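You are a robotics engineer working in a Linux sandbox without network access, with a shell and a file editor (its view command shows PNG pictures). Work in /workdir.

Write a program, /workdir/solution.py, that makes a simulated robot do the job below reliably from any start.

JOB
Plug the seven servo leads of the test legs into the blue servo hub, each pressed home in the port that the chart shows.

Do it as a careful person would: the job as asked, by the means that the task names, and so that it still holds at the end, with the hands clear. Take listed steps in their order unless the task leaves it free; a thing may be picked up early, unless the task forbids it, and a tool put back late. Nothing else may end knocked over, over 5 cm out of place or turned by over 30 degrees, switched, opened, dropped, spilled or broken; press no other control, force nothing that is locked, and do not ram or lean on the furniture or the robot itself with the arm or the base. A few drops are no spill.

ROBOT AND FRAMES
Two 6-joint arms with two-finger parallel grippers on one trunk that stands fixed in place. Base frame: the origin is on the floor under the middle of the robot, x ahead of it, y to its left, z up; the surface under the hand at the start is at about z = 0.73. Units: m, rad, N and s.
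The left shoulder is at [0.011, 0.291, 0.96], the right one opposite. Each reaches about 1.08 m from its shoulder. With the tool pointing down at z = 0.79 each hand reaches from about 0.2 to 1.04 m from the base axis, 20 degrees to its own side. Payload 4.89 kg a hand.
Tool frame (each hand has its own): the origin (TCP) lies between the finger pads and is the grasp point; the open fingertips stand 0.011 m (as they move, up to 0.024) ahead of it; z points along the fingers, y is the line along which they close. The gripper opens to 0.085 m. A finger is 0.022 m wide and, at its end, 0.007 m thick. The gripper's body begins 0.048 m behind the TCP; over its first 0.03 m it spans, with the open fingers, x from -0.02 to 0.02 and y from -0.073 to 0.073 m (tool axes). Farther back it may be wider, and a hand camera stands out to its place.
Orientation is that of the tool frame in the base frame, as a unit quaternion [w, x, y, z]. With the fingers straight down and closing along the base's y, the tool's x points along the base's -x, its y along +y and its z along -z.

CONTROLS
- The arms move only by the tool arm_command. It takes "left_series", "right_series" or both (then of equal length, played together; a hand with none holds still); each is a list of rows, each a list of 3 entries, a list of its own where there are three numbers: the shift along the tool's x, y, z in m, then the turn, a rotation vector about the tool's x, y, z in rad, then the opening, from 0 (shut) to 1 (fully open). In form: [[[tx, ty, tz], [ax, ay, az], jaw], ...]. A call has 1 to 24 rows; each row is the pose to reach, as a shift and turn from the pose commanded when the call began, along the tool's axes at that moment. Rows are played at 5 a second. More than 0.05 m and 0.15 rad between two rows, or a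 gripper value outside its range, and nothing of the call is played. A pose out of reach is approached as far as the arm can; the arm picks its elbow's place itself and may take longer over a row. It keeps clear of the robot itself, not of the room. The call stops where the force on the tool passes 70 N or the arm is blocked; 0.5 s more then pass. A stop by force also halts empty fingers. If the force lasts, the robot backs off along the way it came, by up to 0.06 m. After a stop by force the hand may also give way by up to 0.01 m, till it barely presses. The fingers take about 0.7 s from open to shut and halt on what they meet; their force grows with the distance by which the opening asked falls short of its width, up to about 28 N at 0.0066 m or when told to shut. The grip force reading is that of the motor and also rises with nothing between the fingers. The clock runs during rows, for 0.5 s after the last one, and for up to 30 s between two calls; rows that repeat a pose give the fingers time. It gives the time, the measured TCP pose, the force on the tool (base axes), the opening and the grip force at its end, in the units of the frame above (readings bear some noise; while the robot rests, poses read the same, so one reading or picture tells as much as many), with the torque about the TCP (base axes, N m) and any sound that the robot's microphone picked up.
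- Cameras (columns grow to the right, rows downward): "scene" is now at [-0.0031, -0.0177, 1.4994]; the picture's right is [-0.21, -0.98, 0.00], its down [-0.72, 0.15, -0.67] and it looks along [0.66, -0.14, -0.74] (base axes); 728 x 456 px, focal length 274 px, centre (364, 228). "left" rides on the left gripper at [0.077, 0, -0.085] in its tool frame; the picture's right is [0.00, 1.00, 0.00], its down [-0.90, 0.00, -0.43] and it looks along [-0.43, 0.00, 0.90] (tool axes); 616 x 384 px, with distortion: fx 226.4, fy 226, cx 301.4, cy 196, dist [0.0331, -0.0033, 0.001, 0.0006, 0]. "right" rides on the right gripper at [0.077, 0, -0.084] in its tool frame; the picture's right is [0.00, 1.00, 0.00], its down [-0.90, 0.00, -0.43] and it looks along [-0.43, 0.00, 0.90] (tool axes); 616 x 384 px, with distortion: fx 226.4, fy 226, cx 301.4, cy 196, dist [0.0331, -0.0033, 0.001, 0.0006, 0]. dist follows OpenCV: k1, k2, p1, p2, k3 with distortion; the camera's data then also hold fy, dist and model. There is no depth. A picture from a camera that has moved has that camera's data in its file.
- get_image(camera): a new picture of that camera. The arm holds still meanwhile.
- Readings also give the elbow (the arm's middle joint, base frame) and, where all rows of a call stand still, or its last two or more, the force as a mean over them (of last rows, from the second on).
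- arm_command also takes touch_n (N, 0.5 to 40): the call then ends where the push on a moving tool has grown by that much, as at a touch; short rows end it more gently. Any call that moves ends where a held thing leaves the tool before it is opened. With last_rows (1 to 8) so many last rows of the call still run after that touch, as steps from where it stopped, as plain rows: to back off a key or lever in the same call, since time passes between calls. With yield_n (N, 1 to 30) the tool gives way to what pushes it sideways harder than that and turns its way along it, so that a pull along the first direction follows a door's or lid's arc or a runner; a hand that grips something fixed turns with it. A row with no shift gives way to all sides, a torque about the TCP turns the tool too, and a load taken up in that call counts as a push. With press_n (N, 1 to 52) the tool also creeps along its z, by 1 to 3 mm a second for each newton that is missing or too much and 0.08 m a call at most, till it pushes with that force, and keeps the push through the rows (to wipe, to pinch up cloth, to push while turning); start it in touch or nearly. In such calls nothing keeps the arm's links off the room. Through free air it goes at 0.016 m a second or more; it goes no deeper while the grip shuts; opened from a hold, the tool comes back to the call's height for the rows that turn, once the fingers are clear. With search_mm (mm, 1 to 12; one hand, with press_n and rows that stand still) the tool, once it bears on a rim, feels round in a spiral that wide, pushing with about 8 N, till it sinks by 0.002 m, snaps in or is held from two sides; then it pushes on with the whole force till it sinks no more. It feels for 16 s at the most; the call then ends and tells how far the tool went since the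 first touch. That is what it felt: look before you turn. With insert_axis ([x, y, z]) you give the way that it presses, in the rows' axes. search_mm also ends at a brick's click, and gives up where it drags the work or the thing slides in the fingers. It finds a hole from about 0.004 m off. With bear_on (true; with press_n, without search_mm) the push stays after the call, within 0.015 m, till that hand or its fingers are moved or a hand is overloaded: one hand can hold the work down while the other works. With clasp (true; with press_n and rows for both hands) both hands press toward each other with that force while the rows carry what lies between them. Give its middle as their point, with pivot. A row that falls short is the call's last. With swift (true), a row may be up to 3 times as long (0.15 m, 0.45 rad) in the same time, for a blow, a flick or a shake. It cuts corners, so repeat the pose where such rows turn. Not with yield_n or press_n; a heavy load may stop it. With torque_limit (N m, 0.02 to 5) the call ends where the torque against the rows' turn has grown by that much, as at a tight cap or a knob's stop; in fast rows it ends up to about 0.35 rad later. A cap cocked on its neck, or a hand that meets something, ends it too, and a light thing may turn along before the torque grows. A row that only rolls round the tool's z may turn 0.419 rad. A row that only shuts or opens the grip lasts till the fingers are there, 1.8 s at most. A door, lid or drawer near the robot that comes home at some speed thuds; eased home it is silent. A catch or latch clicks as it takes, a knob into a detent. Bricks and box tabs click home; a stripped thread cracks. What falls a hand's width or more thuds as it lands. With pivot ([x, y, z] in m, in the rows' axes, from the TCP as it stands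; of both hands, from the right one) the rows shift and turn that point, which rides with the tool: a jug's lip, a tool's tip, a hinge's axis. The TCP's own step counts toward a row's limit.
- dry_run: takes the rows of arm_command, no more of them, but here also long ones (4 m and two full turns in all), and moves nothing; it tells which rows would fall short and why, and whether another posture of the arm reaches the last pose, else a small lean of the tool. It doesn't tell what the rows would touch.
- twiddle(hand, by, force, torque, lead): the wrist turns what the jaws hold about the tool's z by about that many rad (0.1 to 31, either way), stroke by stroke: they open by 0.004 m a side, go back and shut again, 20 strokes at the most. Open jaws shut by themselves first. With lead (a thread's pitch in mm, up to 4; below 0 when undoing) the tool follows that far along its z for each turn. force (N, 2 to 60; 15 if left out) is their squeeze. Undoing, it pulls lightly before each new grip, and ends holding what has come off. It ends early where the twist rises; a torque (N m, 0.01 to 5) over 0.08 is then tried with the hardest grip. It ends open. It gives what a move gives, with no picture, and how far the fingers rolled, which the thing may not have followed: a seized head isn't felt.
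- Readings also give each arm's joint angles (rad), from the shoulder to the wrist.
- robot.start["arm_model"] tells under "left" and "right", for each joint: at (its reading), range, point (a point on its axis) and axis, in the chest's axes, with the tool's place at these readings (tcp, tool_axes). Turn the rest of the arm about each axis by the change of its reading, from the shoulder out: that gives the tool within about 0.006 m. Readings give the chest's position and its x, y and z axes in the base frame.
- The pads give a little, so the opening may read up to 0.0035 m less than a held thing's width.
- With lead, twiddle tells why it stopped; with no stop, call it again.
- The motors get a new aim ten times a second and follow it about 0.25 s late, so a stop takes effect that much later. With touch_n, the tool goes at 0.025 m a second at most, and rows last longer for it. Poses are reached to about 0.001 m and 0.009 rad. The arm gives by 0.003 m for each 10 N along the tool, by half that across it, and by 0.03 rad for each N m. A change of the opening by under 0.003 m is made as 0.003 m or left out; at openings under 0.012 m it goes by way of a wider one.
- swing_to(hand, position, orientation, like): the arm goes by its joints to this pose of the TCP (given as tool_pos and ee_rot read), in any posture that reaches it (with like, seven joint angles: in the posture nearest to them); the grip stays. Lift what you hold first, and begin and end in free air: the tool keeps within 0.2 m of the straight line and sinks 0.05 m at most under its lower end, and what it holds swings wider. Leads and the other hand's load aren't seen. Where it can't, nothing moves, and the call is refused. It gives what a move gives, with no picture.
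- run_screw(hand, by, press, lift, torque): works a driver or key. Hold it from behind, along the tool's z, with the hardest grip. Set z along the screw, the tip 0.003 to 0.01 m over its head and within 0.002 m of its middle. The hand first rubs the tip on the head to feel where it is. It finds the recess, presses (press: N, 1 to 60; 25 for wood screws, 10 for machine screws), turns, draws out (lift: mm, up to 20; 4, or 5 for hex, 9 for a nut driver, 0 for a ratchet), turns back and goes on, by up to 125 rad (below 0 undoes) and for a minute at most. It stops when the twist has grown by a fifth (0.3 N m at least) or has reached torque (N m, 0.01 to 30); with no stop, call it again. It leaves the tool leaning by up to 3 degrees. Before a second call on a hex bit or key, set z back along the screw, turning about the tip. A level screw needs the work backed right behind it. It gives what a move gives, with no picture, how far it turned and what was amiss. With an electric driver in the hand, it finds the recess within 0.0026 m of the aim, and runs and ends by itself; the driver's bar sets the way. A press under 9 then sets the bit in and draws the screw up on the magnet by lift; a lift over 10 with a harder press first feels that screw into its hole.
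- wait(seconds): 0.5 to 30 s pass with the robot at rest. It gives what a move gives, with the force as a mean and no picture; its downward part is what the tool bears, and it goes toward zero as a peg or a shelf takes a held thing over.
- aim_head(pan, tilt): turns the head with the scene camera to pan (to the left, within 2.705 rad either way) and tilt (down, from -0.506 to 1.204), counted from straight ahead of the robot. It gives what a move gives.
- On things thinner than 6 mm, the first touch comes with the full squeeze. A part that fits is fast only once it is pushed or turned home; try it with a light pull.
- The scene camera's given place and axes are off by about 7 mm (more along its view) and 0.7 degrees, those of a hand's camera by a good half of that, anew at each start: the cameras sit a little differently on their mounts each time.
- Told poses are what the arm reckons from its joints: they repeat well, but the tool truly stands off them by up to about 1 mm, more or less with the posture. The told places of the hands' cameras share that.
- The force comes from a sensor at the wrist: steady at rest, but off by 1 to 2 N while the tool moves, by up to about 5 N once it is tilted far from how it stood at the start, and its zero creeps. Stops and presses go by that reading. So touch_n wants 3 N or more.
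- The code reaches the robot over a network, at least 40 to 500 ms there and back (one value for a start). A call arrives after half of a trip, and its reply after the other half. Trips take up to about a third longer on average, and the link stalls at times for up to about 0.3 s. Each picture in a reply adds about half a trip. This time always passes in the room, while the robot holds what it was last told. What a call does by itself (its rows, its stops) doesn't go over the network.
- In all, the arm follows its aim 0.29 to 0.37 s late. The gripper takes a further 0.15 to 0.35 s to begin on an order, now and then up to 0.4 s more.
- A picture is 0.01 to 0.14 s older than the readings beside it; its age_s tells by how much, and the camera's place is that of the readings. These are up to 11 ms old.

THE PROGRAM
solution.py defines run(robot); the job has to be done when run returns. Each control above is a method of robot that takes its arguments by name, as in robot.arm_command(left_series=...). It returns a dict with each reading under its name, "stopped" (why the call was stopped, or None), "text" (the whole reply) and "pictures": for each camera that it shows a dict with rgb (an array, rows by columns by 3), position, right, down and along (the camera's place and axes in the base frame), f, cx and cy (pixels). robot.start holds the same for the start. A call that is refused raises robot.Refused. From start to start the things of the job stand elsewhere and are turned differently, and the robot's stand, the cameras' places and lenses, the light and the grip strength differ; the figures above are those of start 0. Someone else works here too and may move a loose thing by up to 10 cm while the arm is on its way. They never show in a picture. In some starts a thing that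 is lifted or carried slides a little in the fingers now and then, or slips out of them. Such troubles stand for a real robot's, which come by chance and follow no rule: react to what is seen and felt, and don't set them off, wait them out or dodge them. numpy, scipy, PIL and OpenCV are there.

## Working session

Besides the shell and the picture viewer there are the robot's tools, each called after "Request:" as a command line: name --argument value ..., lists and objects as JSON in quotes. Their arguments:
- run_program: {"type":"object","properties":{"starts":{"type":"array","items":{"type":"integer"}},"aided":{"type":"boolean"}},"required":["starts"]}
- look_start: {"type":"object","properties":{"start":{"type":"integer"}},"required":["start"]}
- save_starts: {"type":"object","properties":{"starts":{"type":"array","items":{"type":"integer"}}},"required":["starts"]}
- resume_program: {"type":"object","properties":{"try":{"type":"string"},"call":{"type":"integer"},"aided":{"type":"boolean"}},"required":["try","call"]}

Start 0 reads:
time_s: 0.0
left_tool_pos: [0.5529, 0.0884, 1.0038]
left_ee_rot: [0.0, 0.0, 1.0, 0.0]
left_wrist_force: [0.0, 0.0, 0.0]
left_torque: [0.0, 0.0, 0.0]
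left_opening: 0.0853
left_gripper_force: 0.1
left_joint angles: [0.365, 0.257, 0.0, 1.641, 1.895, 1.571, 0.365]
left_elbow: [0.1579, 0.3751, 1.371]
right_tool_pos: [0.6126, -0.5054, 0.9904]
right_ee_rot: [0.0, 0.0, 1.0, 0.0]
right_wrist_force: [0.0, 0.0, 0.0]
right_torque: [0.0, 0.0, 0.0]
right_opening: 0.0853
right_gripper_force: 0.0
right_joint angles: [-0.396, 0.185, 0.0, 1.766, 1.951, 1.571, -0.396]
right_elbow: [0.135, -0.444, 1.378]
chest position: [0.0, -0.0, 0.9599]
chest axes: [[1.0, 0.0004, 0.0], [-0.0004, 1.0, 0.0], [0.0, 0.0, 1.0]]
head pan, tilt: [-0.211, 0.831]
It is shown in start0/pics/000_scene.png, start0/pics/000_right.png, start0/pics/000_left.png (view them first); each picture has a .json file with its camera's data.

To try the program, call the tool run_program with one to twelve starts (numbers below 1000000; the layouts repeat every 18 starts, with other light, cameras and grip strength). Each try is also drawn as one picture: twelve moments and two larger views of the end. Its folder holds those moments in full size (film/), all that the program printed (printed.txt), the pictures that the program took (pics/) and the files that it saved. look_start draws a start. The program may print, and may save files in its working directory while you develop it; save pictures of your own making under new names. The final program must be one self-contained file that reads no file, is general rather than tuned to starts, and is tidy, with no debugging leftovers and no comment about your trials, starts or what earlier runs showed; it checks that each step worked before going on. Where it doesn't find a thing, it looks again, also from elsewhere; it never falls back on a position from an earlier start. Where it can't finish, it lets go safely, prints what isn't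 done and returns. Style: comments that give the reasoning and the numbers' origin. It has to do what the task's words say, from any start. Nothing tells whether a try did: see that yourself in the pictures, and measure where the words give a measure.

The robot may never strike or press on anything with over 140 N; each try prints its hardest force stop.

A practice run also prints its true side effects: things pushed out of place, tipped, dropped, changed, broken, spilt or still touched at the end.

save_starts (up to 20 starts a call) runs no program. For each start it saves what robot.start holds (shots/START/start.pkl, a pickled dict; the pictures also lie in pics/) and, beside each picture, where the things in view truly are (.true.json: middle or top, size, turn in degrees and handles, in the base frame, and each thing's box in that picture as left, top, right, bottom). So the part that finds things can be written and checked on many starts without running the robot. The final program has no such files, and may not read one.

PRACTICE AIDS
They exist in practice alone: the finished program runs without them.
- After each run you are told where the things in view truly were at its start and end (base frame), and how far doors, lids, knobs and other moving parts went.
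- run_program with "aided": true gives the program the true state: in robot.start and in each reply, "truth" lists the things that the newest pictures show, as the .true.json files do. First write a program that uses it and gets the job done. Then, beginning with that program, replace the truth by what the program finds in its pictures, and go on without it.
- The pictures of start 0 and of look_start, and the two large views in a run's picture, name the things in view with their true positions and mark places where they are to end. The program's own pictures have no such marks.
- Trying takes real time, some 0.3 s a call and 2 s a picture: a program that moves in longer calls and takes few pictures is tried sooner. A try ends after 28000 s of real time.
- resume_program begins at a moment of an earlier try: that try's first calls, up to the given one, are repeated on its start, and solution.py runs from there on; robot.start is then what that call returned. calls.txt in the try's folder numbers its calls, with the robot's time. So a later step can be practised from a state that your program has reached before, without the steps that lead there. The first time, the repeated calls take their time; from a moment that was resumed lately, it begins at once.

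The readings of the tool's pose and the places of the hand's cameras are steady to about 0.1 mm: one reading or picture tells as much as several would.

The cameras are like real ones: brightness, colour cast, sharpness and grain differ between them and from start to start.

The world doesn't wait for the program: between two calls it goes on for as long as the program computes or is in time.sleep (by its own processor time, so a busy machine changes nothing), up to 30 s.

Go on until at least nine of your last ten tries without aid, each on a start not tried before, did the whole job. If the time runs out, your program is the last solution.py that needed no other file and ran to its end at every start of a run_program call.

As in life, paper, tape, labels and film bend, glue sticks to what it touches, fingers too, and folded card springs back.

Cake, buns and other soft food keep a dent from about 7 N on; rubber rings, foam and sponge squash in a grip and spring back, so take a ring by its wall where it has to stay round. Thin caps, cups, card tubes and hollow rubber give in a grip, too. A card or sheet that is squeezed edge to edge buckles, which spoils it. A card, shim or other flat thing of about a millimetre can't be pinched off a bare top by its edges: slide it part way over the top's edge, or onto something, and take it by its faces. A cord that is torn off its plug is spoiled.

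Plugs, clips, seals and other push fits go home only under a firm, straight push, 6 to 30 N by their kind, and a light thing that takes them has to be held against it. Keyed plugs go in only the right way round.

```bash
cd /workdir; ls -laR . | head -50; cat start0/pics/*.json; nproc; free -g; python3 -c "import numpy, scipy, cv2, PIL; print(numpy.__version__, scipy.__version__, cv2.__version__, PIL.__version__)"
```

```text
.:
total 16
drwxr-xr-x  4 agent agent 4096 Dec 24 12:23 .
drwxr-xr-x 22 root  root  4096 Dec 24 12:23 ..
drwxr-xr-x  2 agent agent 4096 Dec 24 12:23 pics
drwxr-xr-x  3 agent agent 4096 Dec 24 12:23 start0

./pics:
total 8
drwxr-xr-x 2 agent agent 4096 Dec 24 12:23 .
drwxr-xr-x 4 agent agent 4096 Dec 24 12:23 ..

./start0:
total 12
drwxr-xr-x 3 agent agent 4096 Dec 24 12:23 .
drwxr-xr-x 4 agent agent 4096 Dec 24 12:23 ..
drwxr-xr-x 2 agent agent 4096 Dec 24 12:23 pics

./start0/pics:
total 1056
drwxr-xr-x 2 agent agent   4096 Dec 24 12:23 .
drwxr-xr-x 3 agent agent   4096 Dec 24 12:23 ..
-rw-r--r-- 1 agent agent    270 Jan  1  1970 000_left.json
-rw-r--r-- 1 agent agent 288240 Jan  1  1970 000_left.png
-rw-r--r-- 1 agent agent    269 Jan  1  1970 000_right.json
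-rw-r--r-- 1 agent agent 353238 Jan  1  1970 000_right.png
-rw-r--r-- 1 agent agent    199 Jan  1  1970 000_scene.json
-rw-r--r-- 1 agent agent 410296 Jan  1  1970 000_scene.png
{"position": [0.4753, 0.0888, 1.0887], "right": [-0.0014, 1.0, 0.0001], "down": [0.9033, 0.0013, 0.429], "along": [0.429, 0.0008, -0.9033], "f": 226.4, "cx": 301.4, "cy": 196.0, "fy": 226.0, "dist": [0.0331, -0.0033, 0.001, 0.0006, 0], "model": "radial", "age_s": 0.049}{"position": [0.5358, -0.5047, 1.0748], "right": [-0.0009, 1.0, -0.0], "down": [0.903, 0.0009, 0.4296], "along": [0.4296, 0.0004, -0.903], "f": 226.4, "cx": 301.4, "cy": 196.0, "fy": 226.0, "dist": [0.0331, -0.0033, 0.001, 0.0006, 0], "model": "radial", "age_s": 0.055}{"position": [-0.0031, -0.0177, 1.4994], "right": [-0.2084, -0.978, 0.0], "down": [-0.722, 0.1539, -0.6746], "along": [0.6598, -0.1406, -0.7382], "f": 274.5, "cx": 364.0, "cy": 228.0, "age_s": 0.044}2
               total        used        free      shared  buff/cache   available
Mem:               3           0           3           0           0           3
Swap:              0           0           0
2.3.5 1.16.1 4.12.0 12.3.0
```

View /workdir/start0/pics/000_scene.png

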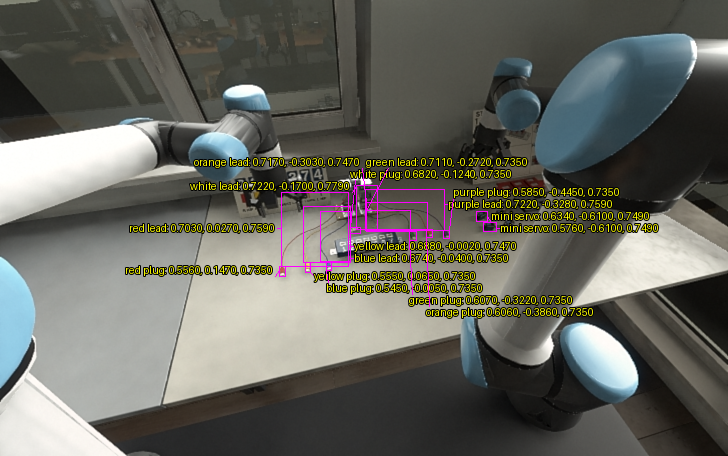

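View /workdir/start0/pics/000_right.png

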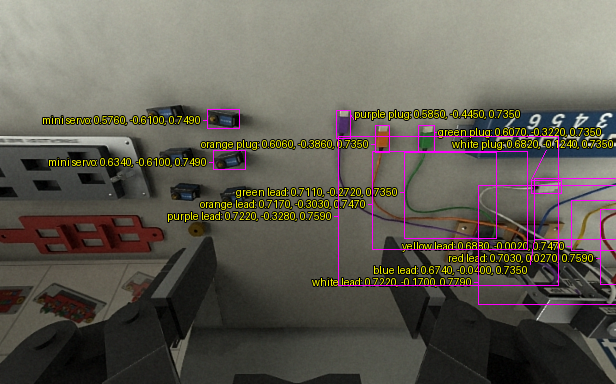

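View /workdir/start0/pics/000_left.png

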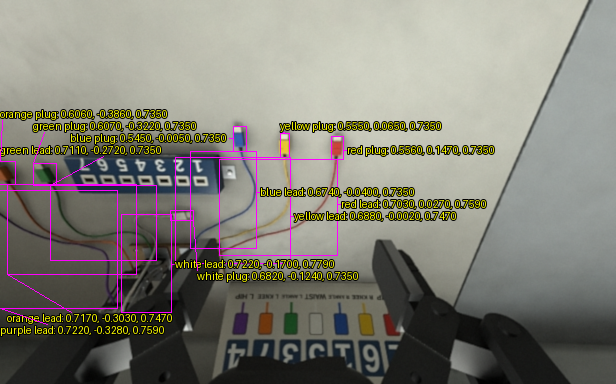

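Request:
save_starts --starts '[0,1,2,3,4,5,6,7,8,9,10,11,12,13,14,15,16,17]'

```text
shots/0: start.pkl, pics/000_scene.true.json, pics/000_right.true.json, pics/000_left.true.json
shots/1: start.pkl, pics/000_scene.true.json, pics/000_right.true.json, pics/000_left.true.json
shots/2: start.pkl, pics/000_scene.true.json, pics/000_right.true.json, pics/000_left.true.json
shots/3: start.pkl, pics/000_scene.true.json, pics/000_right.true.json, pics/000_left.true.json
shots/4: start.pkl, pics/000_scene.true.json, pics/000_right.true.json, pics/000_left.true.json
shots/5: start.pkl, pics/000_scene.true.json, pics/000_right.true.json, pics/000_left.true.json
shots/6: start.pkl, pics/000_scene.true.json, pics/000_right.true.json, pics/000_left.true.json
shots/7: start.pkl, pics/000_scene.true.json, pics/000_right.true.json, pics/000_left.true.json
shots/8: start.pkl, pics/000_scene.true.json, pics/000_right.true.json, pics/000_left.true.json
shots/9: start.pkl, pics/000_scene.true.json, pics/000_right.true.json, pics/000_left.true.json
shots/10: start.pkl, pics/000_scene.true.json, pics/000_right.true.json, pics/000_left.true.json
shots/11: start.pkl, pics/000_scene.true.json, pics/000_right.true.json, pics/000_left.true.json
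shots/12: start.pkl, pics/000_scene.true.json, pics/000_right.true.json, pics/000_left.true.json
shots/13: start.pkl, pics/000_scene.true.json, pics/000_right.true.json, pics/000_left.true.json
shots/14: start.pkl, pics/000_scene.true.json, pics/000_right.true.json, pics/000_left.true.json
shots/15: start.pkl, pics/000_scene.true.json, pics/000_right.true.json, pics/000_left.true.json
shots/16: start.pkl, pics/000_scene.true.json, pics/000_right.true.json, pics/000_left.true.json
shots/17: start.pkl, pics/000_scene.true.json, pics/000_right.true.json, pics/000_left.true.json
```

Request:
look_start --start 1

```text
time_s: 0.0
left_tool_pos: [0.5851, 0.2218, 1.0763]
left_ee_rot: [0.0, 0.0, 1.0, 0.0]
left_wrist_force: [0.0, 0.0, 0.0]
left_torque: [0.0, 0.0, 0.0]
left_opening: 0.085
left_gripper_force: 0.0
left_joint angles: [0.12, 0.138, 0.0, 1.593, 1.731, 1.571, 0.12]
left_elbow: [0.117, 0.4061, 1.3809]
right_tool_pos: [0.5972, -0.2433, 1.0383]
right_ee_rot: [0.0, 0.0, 1.0, 0.0]
right_wrist_force: [0.0, 0.0, 0.0]
right_torque: [0.0, 0.0, 0.0]
right_opening: 0.085
right_gripper_force: 0.2
right_joint angles: [0.079, 0.166, 0.0, 1.66, 1.826, 1.571, 0.079]
right_elbow: [0.129, -0.4079, 1.379]
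chest position: [0.0, 0.0, 0.96]
chest axes: [[1.0, 0.0, 0.0], [0.0, 1.0, 0.0], [0.0, 0.0, 1.0]]
head pan, tilt: [0.049, 0.874]
pictures: runs/002_start1/pics/000_scene.png, runs/002_start1/pics/000_right.png, runs/002_start1/pics/000_left.png
```

```bash
cd /workdir; ls shots/0 shots/0/pics; for c in scene left right; do echo $c; cat shots/0/pics/000_$c.true.json; echo; done; python3 -c "
import pickle
s=pickle.load(open('shots/0/start.pkl','rb'))
for k,v in s.items():
    if k!='pictures': print(k, v)
for k,v in s['pictures'].items(): print(k,{a:(b if a!='rgb' else b.shape) for a,b in v.items()})
"
```

```text
shots/0:
pics
start.pkl

shots/0/pics:
000_left.json
000_left.png
000_left.true.json
000_right.json
000_right.png
000_right.true.json
000_scene.json
000_scene.png
000_scene.true.json
scene
{"time_s": 0.0, "things": [{"name": "red lead", "centre": [0.703, 0.027, 0.759], "corners": [[0.574, 0.148, 0.735], [0.758, -0.115, 0.849], [0.77, -0.116, 0.85], [0.631, 0.143, 0.732]], "top_z": 0.85, "box": [281, 192, 348, 266]}, {"name": "red plug", "centre": [0.556, 0.147, 0.735], "size": [0.015, 0.011, 0.037], "yaw": 91.0, "tilt": 90, "foot_top_z": [0.73, 0.741], "box": [279, 266, 285, 276]}, {"name": "yellow lead", "centre": [0.688, -0.002, 0.747], "corners": [[0.572, 0.065, 0.735], [0.746, -0.116, 0.801], [0.754, -0.116, 0.801], [0.637, 0.072, 0.732]], "top_z": 0.801, "box": [303, 206, 350, 262]}, {"name": "yellow plug", "centre": [0.555, 0.065, 0.735], "size": [0.015, 0.011, 0.037], "yaw": 90.0, "tilt": 90, "foot_top_z": [0.73, 0.741], "box": [305, 262, 310, 272]}, {"name": "blue lead", "centre": [0.674, -0.04, 0.735], "corners": [[0.562, -0.004, 0.735], [0.77, -0.116, 0.752], [0.77, -0.116, 0.752], [0.614, 0.01, 0.732]], "top_z": 0.752, "box": [320, 211, 350, 261]}, {"name":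 "blue plug", "centre": [0.545, -0.005, 0.735], "size": [0.015, 0.011, 0.037], "yaw": 92.0, "tilt": 90, "foot_top_z": [0.73, 0.741], "box": [326, 261, 331, 270]}, {"name": "white lead", "centre": [0.722, -0.17, 0.779], "corners": [[0.688, -0.205, 0.732], [0.713, -0.206, 0.732], [0.77, -0.15, 0.877], [0.685, -0.141, 0.735]], "top_z": 0.877, "box": [356, 185, 377, 229]}, {"name": "white plug", "centre": [0.682, -0.124, 0.735], "size": [0.015, 0.011, 0.037], "yaw": 8.0, "tilt": 90, "foot_top_z": [0.73, 0.741], "box": [350, 227, 360, 233]}, {"name": "green lead", "centre": [0.711, -0.272, 0.735], "corners": [[0.625, -0.321, 0.735], [0.692, -0.334, 0.732], [0.77, -0.184, 0.752], [0.754, -0.184, 0.751]], "top_z": 0.752, "box": [366, 210, 410, 231]}, {"name": "green plug", "centre": [0.607, -0.322, 0.735], "size": [0.015, 0.011, 0.037], "yaw": 95.0, "tilt": 90, "foot_top_z": [0.73, 0.741], "box": [409, 231, 416, 240]}, {"name": "orange lead", "centre": [0.717, -0.303, 0.747], "corners": [[0.623, -0.385, 0.735], [0.699, -0.386, 0.732], [0.754, -0.184, 0.801], [0.742, -0.184, 0.8]], "top_z": 0.801, "box": [366, 202, 427, 229]}, {"name": "orange plug", "centre": [0.606, -0.386, 0.735], "size": [0.015, 0.011, 0.037], "yaw": 93.0, "tilt": 90, "foot_top_z": [0.73, 0.741], "box": [426, 229, 432, 237]}, {"name": "purple lead", "centre": [0.722, -0.328, 0.759], "corners": [[0.603, -0.446, 0.735], [0.668, -0.443, 0.732], [0.77, -0.184, 0.85], [0.758, -0.184, 0.849]], "top_z": 0.85, "box": [365, 189, 444, 230]}, {"name": "purple plug", "centre": [0.585, -0.445, 0.735], "size": [0.015, 0.011, 0.037], "yaw": 87.0, "tilt": 90, "foot_top_z": [0.73, 0.741], "box": [443, 230, 449, 238]}, {"name": "mini servo", "centre": [0.634, -0.61, 0.749], "size": [0.043, 0.016, 0.038], "yaw": -78.0, "tilt":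 0, "foot_top_z": [0.73, 0.768], "box": [476, 211, 487, 221]}, {"name": "mini servo", "centre": [0.576, -0.61, 0.749], "size": [0.043, 0.016, 0.038], "yaw": -99.0, "tilt": 0, "foot_top_z": [0.73, 0.768], "box": [483, 222, 496, 231]}]}
left
{"time_s": 0.0, "things": [{"name": "red lead", "centre": [0.703, 0.027, 0.759], "corners": [[0.574, 0.148, 0.735], [0.758, -0.115, 0.849], [0.77, -0.116, 0.85], [0.631, 0.143, 0.732]], "top_z": 0.85, "box": [219, 159, 337, 255]}, {"name": "red plug", "centre": [0.556, 0.147, 0.735], "size": [0.015, 0.011, 0.037], "yaw": 91.0, "tilt": 90, "foot_top_z": [0.73, 0.741], "box": [331, 136, 343, 159]}, {"name": "yellow lead", "centre": [0.688, -0.002, 0.747], "corners": [[0.572, 0.065, 0.735], [0.746, -0.116, 0.801], [0.754, -0.116, 0.801], [0.637, 0.072, 0.732]], "top_z": 0.801, "box": [175, 157, 290, 263]}, {"name": "yellow plug", "centre": [0.555, 0.065, 0.735], "size": [0.015, 0.011, 0.037], "yaw": 90.0, "tilt": 90, "foot_top_z": [0.73, 0.741], "box": [280, 133, 289, 157]}, {"name": "blue lead", "centre": [0.674, -0.04, 0.735], "corners": [[0.562, -0.004, 0.735], [0.77, -0.116, 0.752], [0.77, -0.116, 0.752], [0.614, 0.01, 0.732]], "top_z": 0.752, "box": [190, 151, 256, 248]}, {"name": "blue plug", "centre": [0.545, -0.005, 0.735], "size": [0.015, 0.011, 0.037], "yaw": 92.0, "tilt": 90, "foot_top_z": [0.73, 0.741], "box": [233, 126, 246, 151]}, {"name": "white lead", "centre": [0.722, -0.17, 0.779], "corners": [[0.688, -0.205, 0.732], [0.713, -0.206, 0.732], [0.77, -0.15, 0.877], [0.685, -0.141, 0.735]], "top_z": 0.877, "box": [121, 214, 171, 312]}, {"name": "white plug", "centre": [0.682, -0.124, 0.735], "size": [0.015, 0.011, 0.037], "yaw": 8.0, "tilt": 90, "foot_top_z": [0.73, 0.741], "box": [170, 210, 193, 220]}, {"name": "green lead",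 "centre": [0.711, -0.272, 0.735], "corners": [[0.625, -0.321, 0.735], [0.692, -0.334, 0.732], [0.77, -0.184, 0.752], [0.754, -0.184, 0.751]], "top_z": 0.752, "box": [50, 185, 156, 260]}, {"name": "green plug", "centre": [0.607, -0.322, 0.735], "size": [0.015, 0.011, 0.037], "yaw": 95.0, "tilt": 90, "foot_top_z": [0.73, 0.741], "box": [33, 163, 56, 185]}, {"name": "orange lead", "centre": [0.717, -0.303, 0.747], "corners": [[0.623, -0.385, 0.735], [0.699, -0.386, 0.732], [0.754, -0.184, 0.801], [0.742, -0.184, 0.8]], "top_z": 0.801, "box": [7, 184, 136, 274]}, {"name": "orange plug", "centre": [0.606, -0.386, 0.735], "size": [0.015, 0.011, 0.037], "yaw": 93.0, "tilt": 90, "foot_top_z": [0.73, 0.741], "box": [-10, 161, 15, 184]}, {"name": "purple lead", "centre": [0.722, -0.328, 0.759], "corners": [[0.603, -0.446, 0.735], [0.668, -0.443, 0.732], [0.77, -0.184, 0.85], [0.758, -0.184, 0.849]], "top_z": 0.85, "box": [-23, 190, 117, 308]}, {"name": "purple plug", "centre": [0.585, -0.445, 0.735], "size": [0.015, 0.011, 0.037], "yaw": 87.0, "tilt": 90, "foot_top_z": [0.73, 0.741]}, {"name": "mini servo", "centre": [0.634, -0.61, 0.749], "size": [0.043, 0.016, 0.038], "yaw": -78.0, "tilt": 0, "foot_top_z": [0.73, 0.768]}, {"name": "mini servo", "centre": [0.576, -0.61, 0.749], "size": [0.043, 0.016, 0.038], "yaw": -99.0, "tilt": 0, "foot_top_z": [0.73, 0.768]}]}
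right
{"time_s": 0.0, "things": [{"name": "red lead", "centre": [0.703, 0.027, 0.759], "corners": [[0.574, 0.148, 0.735], [0.758, -0.115, 0.849], [0.77, -0.116, 0.85], [0.631, 0.143, 0.732]], "top_z": 0.85, "box": [600, 209, 627, 284]}, {"name": "red plug", "centre": [0.556, 0.147, 0.735], "size": [0.015, 0.011, 0.037], "yaw": 91.0, "tilt": 90, "foot_top_z": [0.73, 0.741]}, {"name": "yellow lead", "centre": [0.688, -0.002, 0.747], "corners": [[0.572, 0.065, 0.735], [0.746, -0.116, 0.801], [0.754, -0.116, 0.801], [0.637, 0.072, 0.732]], "top_z": 0.801, "box": [571, 200, 627, 250]}, {"name": "yellow plug", "centre": [0.555, 0.065, 0.735], "size": [0.015, 0.011, 0.037], "yaw": 90.0, "tilt": 90, "foot_top_z": [0.73, 0.741]}, {"name": "blue lead", "centre": [0.674, -0.04, 0.735], "corners": [[0.562, -0.004, 0.735], [0.77, -0.116, 0.752], [0.77, -0.116, 0.752], [0.614, 0.01, 0.732]], "top_z": 0.752, "box": [534, 178, 626, 239]}, {"name": "blue plug", "centre": [0.545, -0.005, 0.735], "size": [0.015, 0.011, 0.037], "yaw": 92.0, "tilt": 90, "foot_top_z": [0.73, 0.741]}, {"name": "white lead", "centre": [0.722, -0.17, 0.779], "corners": [[0.688, -0.205, 0.732], [0.713, -0.206, 0.732], [0.77, -0.15, 0.877], [0.685, -0.141, 0.735]], "top_z": 0.877, "box": [478, 185, 617, 304]}, {"name": "white plug", "centre": [0.682, -0.124, 0.735], "size": [0.015, 0.011, 0.037], "yaw": 8.0, "tilt": 90, "foot_top_z": [0.73, 0.741], "box": [531, 180, 561, 193]}, {"name": "green lead", "centre": [0.711, -0.272, 0.735], "corners": [[0.625, -0.321, 0.735], [0.692, -0.334, 0.732], [0.77, -0.184, 0.752], [0.754, -0.184, 0.751]], "top_z": 0.752, "box": [404, 152, 496, 238]}, {"name": "green plug", "centre": [0.607, -0.322, 0.735], "size": [0.015, 0.011, 0.037], "yaw": 95.0, "tilt": 90, "foot_top_z": [0.73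, 0.741], "box": [418, 125, 434, 152]}, {"name": "orange lead", "centre": [0.717, -0.303, 0.747], "corners": [[0.623, -0.385, 0.735], [0.699, -0.386, 0.732], [0.754, -0.184, 0.801], [0.742, -0.184, 0.8]], "top_z": 0.801, "box": [372, 151, 527, 249]}, {"name": "orange plug", "centre": [0.606, -0.386, 0.735], "size": [0.015, 0.011, 0.037], "yaw": 93.0, "tilt": 90, "foot_top_z": [0.73, 0.741], "box": [375, 125, 389, 152]}, {"name": "purple lead", "centre": [0.722, -0.328, 0.759], "corners": [[0.603, -0.446, 0.735], [0.668, -0.443, 0.732], [0.77, -0.184, 0.85], [0.758, -0.184, 0.849]], "top_z": 0.85, "box": [338, 136, 558, 285]}, {"name": "purple plug", "centre": [0.585, -0.445, 0.735], "size": [0.015, 0.011, 0.037], "yaw": 87.0, "tilt": 90, "foot_top_z": [0.73, 0.741], "box": [336, 110, 350, 138]}, {"name": "mini servo", "centre": [0.634, -0.61, 0.749], "size": [0.043, 0.016, 0.038], "yaw": -78.0, "tilt": 0, "foot_top_z": [0.73, 0.768], "box": [213, 150, 245, 169]}, {"name": "mini servo", "centre": [0.576, -0.61, 0.749], "size": [0.043, 0.016, 0.038], "yaw": -99.0, "tilt": 0, "foot_top_z": [0.73, 0.768], "box": [207, 109, 239, 128]}]}
stopped None
text time_s: 0.0
left_tool_pos: [0.5529, 0.0884, 1.0038]
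left_ee_rot: [0.0, 0.0, 1.0, 0.0]
left_wrist_force: [0.0, 0.0, 0.0]
left_torque: [0.0, 0.0, 0.0]
left_opening: 0.0853
left_gripper_force: 0.1
left_joint angles: [0.365, 0.257, 0.0, 1.641, 1.895, 1.571, 0.365]
left_elbow: [0.1579, 0.3751, 1.371]
right_tool_pos: [0.6126, -0.5054, 0.9904]
right_ee_rot: [0.0, 0.0, 1.0, 0.0]
right_wrist_force: [0.0, 0.0, 0.0]
right_torque: [0.0, 0.0, 0.0]
right_opening: 0.0853
right_gripper_force: 0.0
right_joint angles: [-0.396, 0.185, 0.0, 1.766, 1.951, 1.571, -0.396]
right_elbow: [0.135, -0.444, 1.378]
chest position: [0.0, -0.0, 0.9599]
chest axes: [[1.0, 0.0004, 0.0], [-0.0004, 1.0, 0.0], [0.0, 0.0, 1.0]]
head pan, tilt: [-0.211, 0.831]
time_s 0.0
left_tool_pos [0.5529, 0.0884, 1.0038]
left_ee_rot [0.0, 0.0, 1.0, 0.0]
left_wrist_force [0.0, 0.0, 0.0]
left_torque [0.0, 0.0, 0.0]
left_opening 0.0853
left_gripper_force 0.1
left_joint angles [0.365, 0.257, 0.0, 1.641, 1.895, 1.571, 0.365]
left_elbow [0.1579, 0.3751, 1.371]
right_tool_pos [0.6126, -0.5054, 0.9904]
right_ee_rot [0.0, 0.0, 1.0, 0.0]
right_wrist_force [0.0, 0.0, 0.0]
right_torque [0.0, 0.0, 0.0]
right_opening 0.0853
right_gripper_force 0.0
right_joint angles [-0.396, 0.185, 0.0, 1.766, 1.951, 1.571, -0.396]
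right_elbow [0.135, -0.444, 1.378]
chest position [0.0, -0.0, 0.9599]
chest axes [[1.0, 0.0004, 0.0], [-0.0004, 1.0, 0.0], [0.0, 0.0, 1.0]]
head pan, tilt [-0.211, 0.831]
arm_model {'left': {'at': [0.36512, 0.25604, 0.0, 1.63991, 1.89578, 1.57115, 0.36512], 'range': [[-2.96706, 2.96706], [-1.65806, 1.95477], [0.0, 0.0], [0.03491, 2.86234], [-1.15192, 4.76475], [-2.96706, 2.96706], [-3.05433, 3.05433]], 'point': [[0.06, 0.42, 0.0], [0.0107, 0.2911, 0.0], [0.0107, 0.2911, 0.0], [0.158, 0.375, 0.4112], [0.505, 0.2424, 0.286], [0.4597, 0.1238, 0.286], [0.5531, 0.0881, 0.1859]], 'axis': [[0.0, 0.0, -1.0], [0.357, 0.9341, 0.0], [0.0, 0.0, 0.0], [0.357, 0.9341, 0.0], [-0.357, -0.9341, 0.0], [0.9341, -0.357, -0.0001], [0.0, -0.0004, 1.0]], 'slides': [False, False, False, False, False, False, False], 'tcp': [0.5531, 0.0882, 0.0439], 'tool_axes': [[-1.0, -0.0001, 0.0], [-0.0001, 1.0, 0.0004], [0.0, 0.0004, -1.0]]}, 'right': {'at': [-0.39602, 0.18535, 0.0, 1.7654, 1.95163, 1.57062, -0.39567], 'range': [[-2.96706, 2.96706], [-1.65806, 1.95477], [0.0, 0.0], [0.03491, 2.86234], [-1.15192, 4.76475], [-2.96706, 2.96706], [-3.05433, 3.05433]], 'point': [[0.06, -0.42, 0.0], [0.1132, -0.2927, 0.0], [0.1132, -0.2927, 0.0], [0.1349, -0.4437, 0.4177], [0.4708, -0.5842, 0.2723], [0.5198, -0.467, 0.2723], [0.6122, -0.5056, 0.1724]], 'axis': [[0.0, 0.0, 1.0], [0.3857, 0.9226, 0.0], [0.0, 0.0, 0.0], [0.3857, 0.9226, 0.0], [-0.3857, -0.9226, 0.0], [-0.9226, 0.3857, -0.0008], [0.0009, -0.0001, -1.0]], 'slides': [False, False, False, False, False, False, False], 'tcp': [0.6123, -0.5056, 0.0304], 'tool_axes': [[-1.0, 0.0003, -0.0009], [0.0003, 1.0, -0.0001], [0.0009, -0.0001, -1.0]]}}
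scene {'position': array([-0.0031, -0.0177,  1.4994]), 'right': array([-0.2084, -0.978 ,  0.    ]), 'down': array([-0.722 ,  0.1539, -0.6746]), 'along': array([ 0.6598, -0.1406, -0.7382]), 'f': 274.5, 'cx': 364.0, 'cy': 228.0, 'age_s': 0.044, 'rgb': (456, 728, 3)}
right {'position': array([ 0.5358, -0.5047,  1.0748]), 'right': array([-9.e-04,  1.e+00, -0.e+00]), 'down': array([9.030e-01, 9.000e-04, 4.296e-01]), 'along': array([ 4.296e-01,  4.000e-04, -9.030e-01]), 'f': 226.4, 'cx': 301.4, 'cy': 196.0, 'fy': 226.0, 'dist': array([ 0.0331, -0.0033,  0.001 ,  0.0006,  0.    ]), 'model': 'radial', 'age_s': 0.055, 'rgb': (384, 616, 3)}
left {'position': array([0.4753, 0.0888, 1.0887]), 'right': array([-1.4e-03,  1.0e+00,  1.0e-04]), 'down': array([0.9033, 0.0013, 0.429 ]), 'along': array([ 4.290e-01,  8.000e-04, -9.033e-01]), 'f': 226.4, 'cx': 301.4, 'cy': 196.0, 'fy': 226.0, 'dist': array([ 0.0331, -0.0033,  0.001 ,  0.0006,  0.    ]), 'model': 'radial', 'age_s': 0.049, 'rgb': (384, 616, 3)}
```

View /workdir/runs/002_start1/pics/000_scene.png

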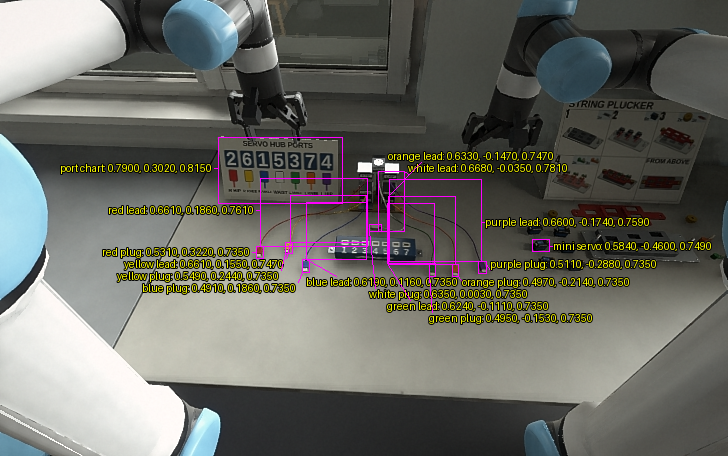

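```bash
cd /workdir; mkdir -p v; cat > crop.py <<'E'
import sys,cv2
def crop(src,dst,x0,y0,x1,y1,s):
    im=cv2.imread(src)[y0:y1,x0:x1]
    cv2.imwrite(dst,cv2.resize(im,None,fx=s,fy=s,interpolation=cv2.INTER_CUBIC))
if __name__=='__main__':
    a=sys.argv; crop(a[1],a[2],*map(int,a[3:7]),float(a[7]))
E
python3 crop.py shots/1/pics/000_scene.png v/a.png 200 120 520 300 4.5
python3 crop.py shots/0/pics/000_left.png v/b.png 0 100 420 384 3.3
python3 - <<'E'
import json,glob
for i in range(18):
    d={}
    for c in ['scene','left','right']:
        for t in json.load(open(f'/workdir/shots/{i}/pics/000_{c}.true.json'))['things']:
            d[t['name']]=t
    print(i,[ (k,v['centre'][:2],v.get('yaw')) for k,v in d.items() if 'lead' not in k and 'mini' not in k])
E
```

```text
0 [('red plug', [0.556, 0.147], 91.0), ('yellow plug', [0.555, 0.065], 90.0), ('blue plug', [0.545, -0.005], 92.0), ('white plug', [0.682, -0.124], 8.0), ('green plug', [0.607, -0.322], 95.0), ('orange plug', [0.606, -0.386], 93.0), ('purple plug', [0.585, -0.445], 87.0)]
1 [('red plug', [0.531, 0.322], 96.0), ('yellow plug', [0.549, 0.244], 86.0), ('blue plug', [0.491, 0.186], 96.0), ('white plug', [0.635, 0.003], -6.0), ('green plug', [0.495, -0.153], 88.0), ('orange plug', [0.497, -0.214], 85.0), ('purple plug', [0.511, -0.288], 97.0), ('port chart', [0.79, 0.302], -90.0)]
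2 [('red plug', [0.516, 0.137], 96.0), ('yellow plug', [0.55, 0.08], 89.0), ('blue plug', [0.53, 0.03], 98.0), ('white plug', [0.644, -0.088], 8.0), ('green plug', [0.479, -0.34], 86.0), ('orange plug', [0.548, -0.352], 98.0), ('purple plug', [0.532, -0.463], 85.0), ('port chart', [0.841, 0.177], -69.0)]
3 [('red plug', [0.51, 0.203], 84.0), ('yellow plug', [0.499, 0.155], 95.0), ('blue plug', [0.511, 0.075], 85.0), ('white plug', [0.649, -0.043], 6.0), ('green plug', [0.503, -0.265], 90.0), ('orange plug', [0.533, -0.313], 89.0), ('purple plug', [0.565, -0.385], 83.0), ('port chart', [0.787, 0.271], -87.0)]
4 [('red plug', [0.605, 0.167], 90.0), ('yellow plug', [0.564, 0.129], 90.0), ('blue plug', [0.528, 0.086], 83.0), ('white plug', [0.671, -0.036], 4.0), ('green plug', [0.589, -0.274], 91.0), ('orange plug', [0.615, -0.339], 96.0), ('purple plug', [0.564, -0.409], 84.0), ('port chart', [0.837, 0.202], -86.0)]
5 [('red plug', [0.567, 0.301], 87.0), ('yellow plug', [0.611, 0.239], 91.0), ('blue plug', [0.542, 0.211], 89.0), ('white plug', [0.66, 0.062], 7.0), ('green plug', [0.531, -0.198], 94.0), ('orange plug', [0.54, -0.256], 93.0), ('purple plug', [0.552, -0.314], 98.0), ('port chart', [0.866, 0.334], -77.0)]
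6 [('red plug', [0.549, 0.316], 93.0), ('yellow plug', [0.578, 0.268], 96.0), ('blue plug', [0.539, 0.19], 95.0), ('white plug', [0.686, 0.091], -3.0), ('green plug', [0.547, -0.119], 85.0), ('orange plug', [0.577, -0.162], 92.0), ('purple plug', [0.562, -0.206], 86.0), ('port chart', [0.906, 0.267], -87.0)]
7 [('red plug', [0.576, 0.195], 92.0), ('yellow plug', [0.543, 0.155], 94.0), ('blue plug', [0.605, 0.114], 84.0), ('white plug', [0.684, -0.03], -1.0), ('green plug', [0.549, -0.276], 90.0), ('orange plug', [0.593, -0.308], 85.0), ('purple plug', [0.573, -0.42], 82.0), ('port chart', [0.919, 0.087], -84.0)]
8 [('red plug', [0.511, 0.345], 92.0), ('yellow plug', [0.534, 0.3], 87.0), ('blue plug', [0.48, 0.215], 95.0), ('white plug', [0.628, 0.047], -4.0), ('green plug', [0.502, -0.125], 85.0), ('orange plug', [0.544, -0.189], 88.0), ('purple plug', [0.538, -0.242], 96.0), ('port chart', [0.784, 0.338], -94.0)]
9 [('red plug', [0.581, 0.213], 87.0), ('yellow plug', [0.602, 0.161], 85.0), ('blue plug', [0.559, 0.118], 86.0), ('white plug', [0.662, -0.053], 3.0), ('green plug', [0.569, -0.264], 88.0), ('orange plug', [0.595, -0.33], 83.0), ('purple plug', [0.608, -0.381], 96.0)]
10 [('red plug', [0.601, 0.211], 90.0), ('yellow plug', [0.606, 0.136], 82.0), ('blue plug', [0.532, 0.062], 84.0), ('white plug', [0.695, -0.026], 5.0), ('green plug', [0.548, -0.242], 84.0), ('orange plug', [0.544, -0.329], 95.0), ('purple plug', [0.586, -0.372], 89.0)]
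11 [('red plug', [0.557, 0.225], 86.0), ('yellow plug', [0.499, 0.219], 92.0), ('blue plug', [0.485, 0.152], 91.0), ('white plug', [0.631, -0.048], -3.0), ('green plug', [0.497, -0.188], 94.0), ('orange plug', [0.565, -0.252], 90.0), ('purple plug', [0.552, -0.37], 93.0)]
12 [('red plug', [0.615, 0.315], 85.0), ('yellow plug', [0.611, 0.226], 97.0), ('blue plug', [0.531, 0.152], 95.0), ('white plug', [0.685, 0.024], 8.0), ('green plug', [0.587, -0.154], 83.0), ('orange plug', [0.613, -0.254], 85.0), ('purple plug', [0.544, -0.278], 95.0), ('port chart', [0.903, 0.289], -84.0)]
13 [('red plug', [0.622, 0.228], 93.0), ('yellow plug', [0.59, 0.117], 90.0), ('blue plug', [0.644, 0.077], 87.0), ('white plug', [0.74, -0.034], -2.0), ('green plug', [0.607, -0.285], 84.0), ('orange plug', [0.604, -0.351], 97.0), ('purple plug', [0.668, -0.389], 82.0)]
14 [('red plug', [0.584, 0.267], 92.0), ('yellow plug', [0.605, 0.207], 95.0), ('blue plug', [0.537, 0.129], 88.0), ('white plug', [0.669, -0.034], -1.0), ('green plug', [0.553, -0.253], 89.0), ('orange plug', [0.583, -0.298], 91.0), ('purple plug', [0.586, -0.337], 83.0), ('port chart', [0.864, 0.221], -97.0)]
15 [('red plug', [0.552, 0.278], 96.0), ('yellow plug', [0.575, 0.237], 86.0), ('blue plug', [0.551, 0.177], 95.0), ('white plug', [0.666, 0.026], -5.0), ('green plug', [0.585, -0.196], 86.0), ('orange plug', [0.597, -0.245], 89.0), ('purple plug', [0.574, -0.322], 85.0)]
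16 [('red plug', [0.611, 0.324], 83.0), ('yellow plug', [0.561, 0.212], 90.0), ('blue plug', [0.552, 0.179], 89.0), ('white plug', [0.673, 0.058], -4.0), ('green plug', [0.575, -0.183], 90.0), ('orange plug', [0.588, -0.225], 91.0), ('purple plug', [0.611, -0.294], 90.0)]
17 [('red plug', [0.616, 0.28], 85.0), ('yellow plug', [0.584, 0.221], 83.0), ('blue plug', [0.53, 0.162], 91.0), ('white plug', [0.661, 0.063], 5.0), ('green plug', [0.538, -0.16], 92.0), ('orange plug', [0.542, -0.228], 93.0), ('purple plug', [0.586, -0.277], 87.0)]
```

View /workdir/v/a.png

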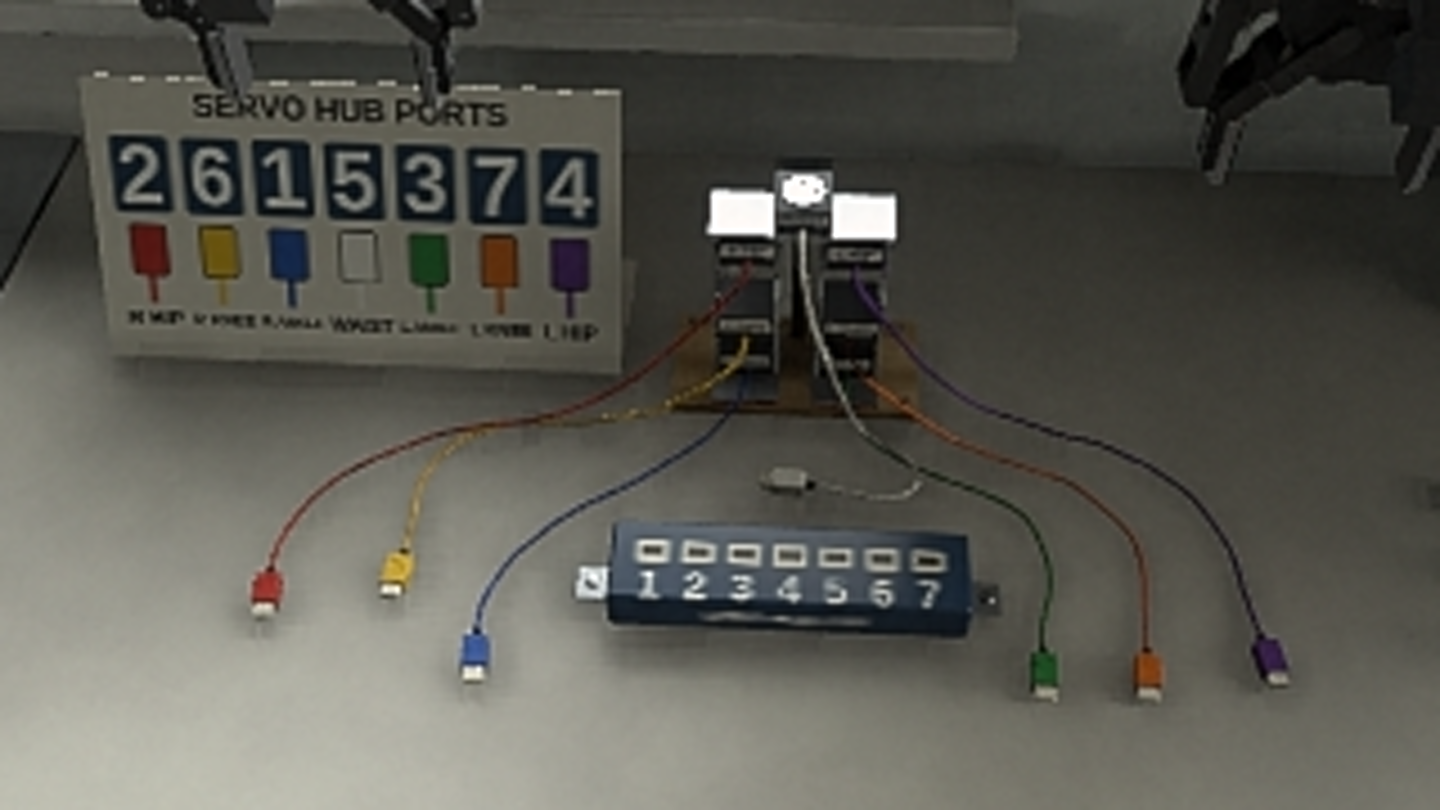

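View /workdir/v/b.png

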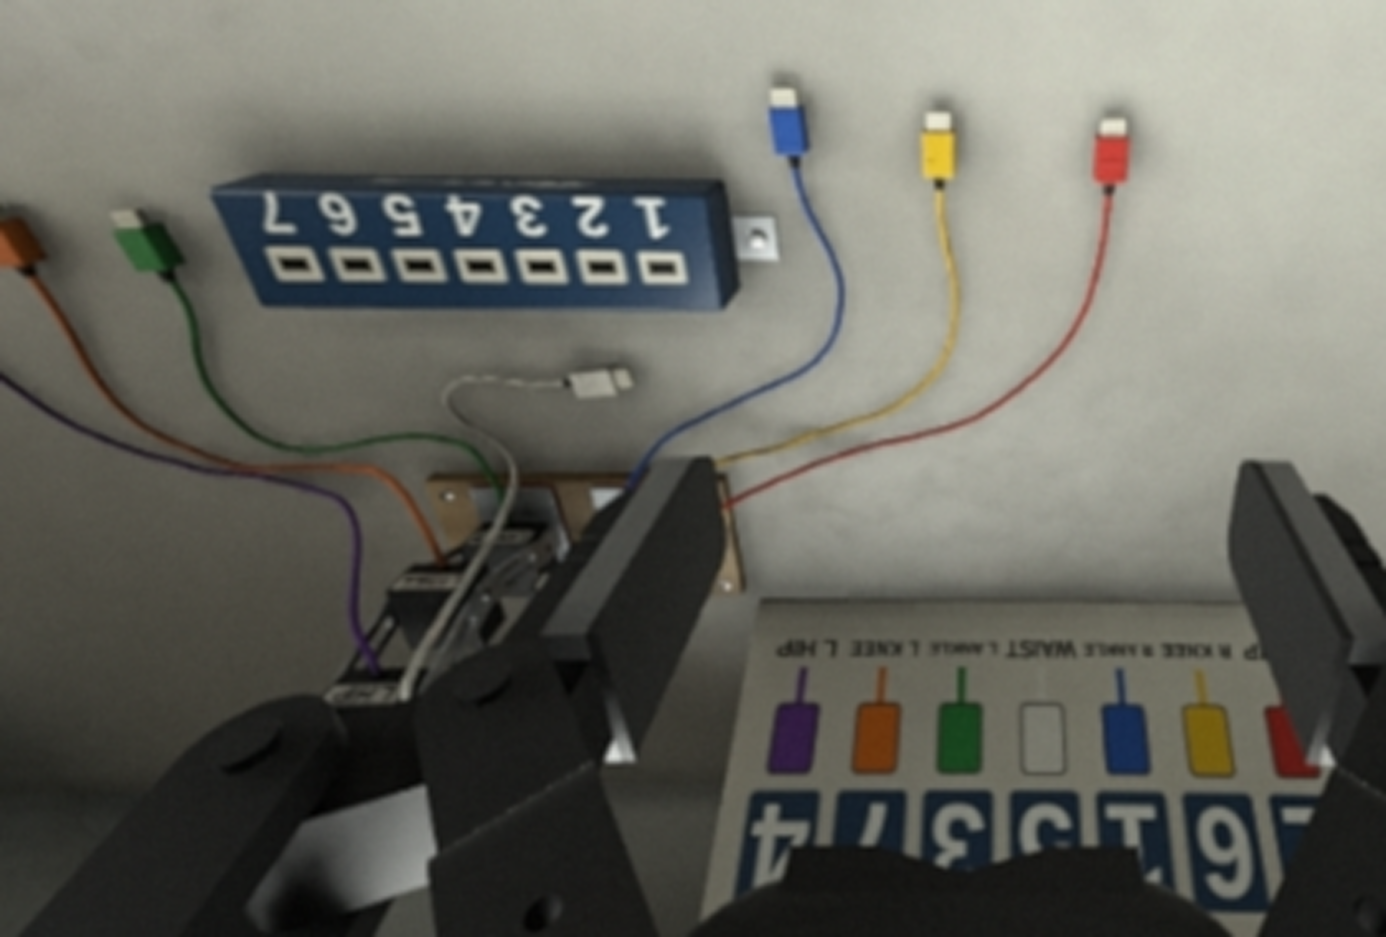

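```bash
cd /workdir; python3 - <<'E'
import cv2,numpy as np
for k in range(2):
    ims=[]
    for i in range(k*9,k*9+9):
        im=cv2.imread(f'shots/{i}/pics/000_scene.png')[100:320,190:540]
        im=cv2.resize(im,None,fx=1.8,fy=1.8,interpolation=cv2.INTER_CUBIC)
        cv2.putText(im,str(i),(5,25),0,0.8,(0,255,255),2)
        ims.append(im)
    cv2.imwrite(f'v/sheet{k}.png',np.vstack([np.hstack(ims[j*3:j*3+3]) for j in range(3)]))
E
```

```text
(no output)
```

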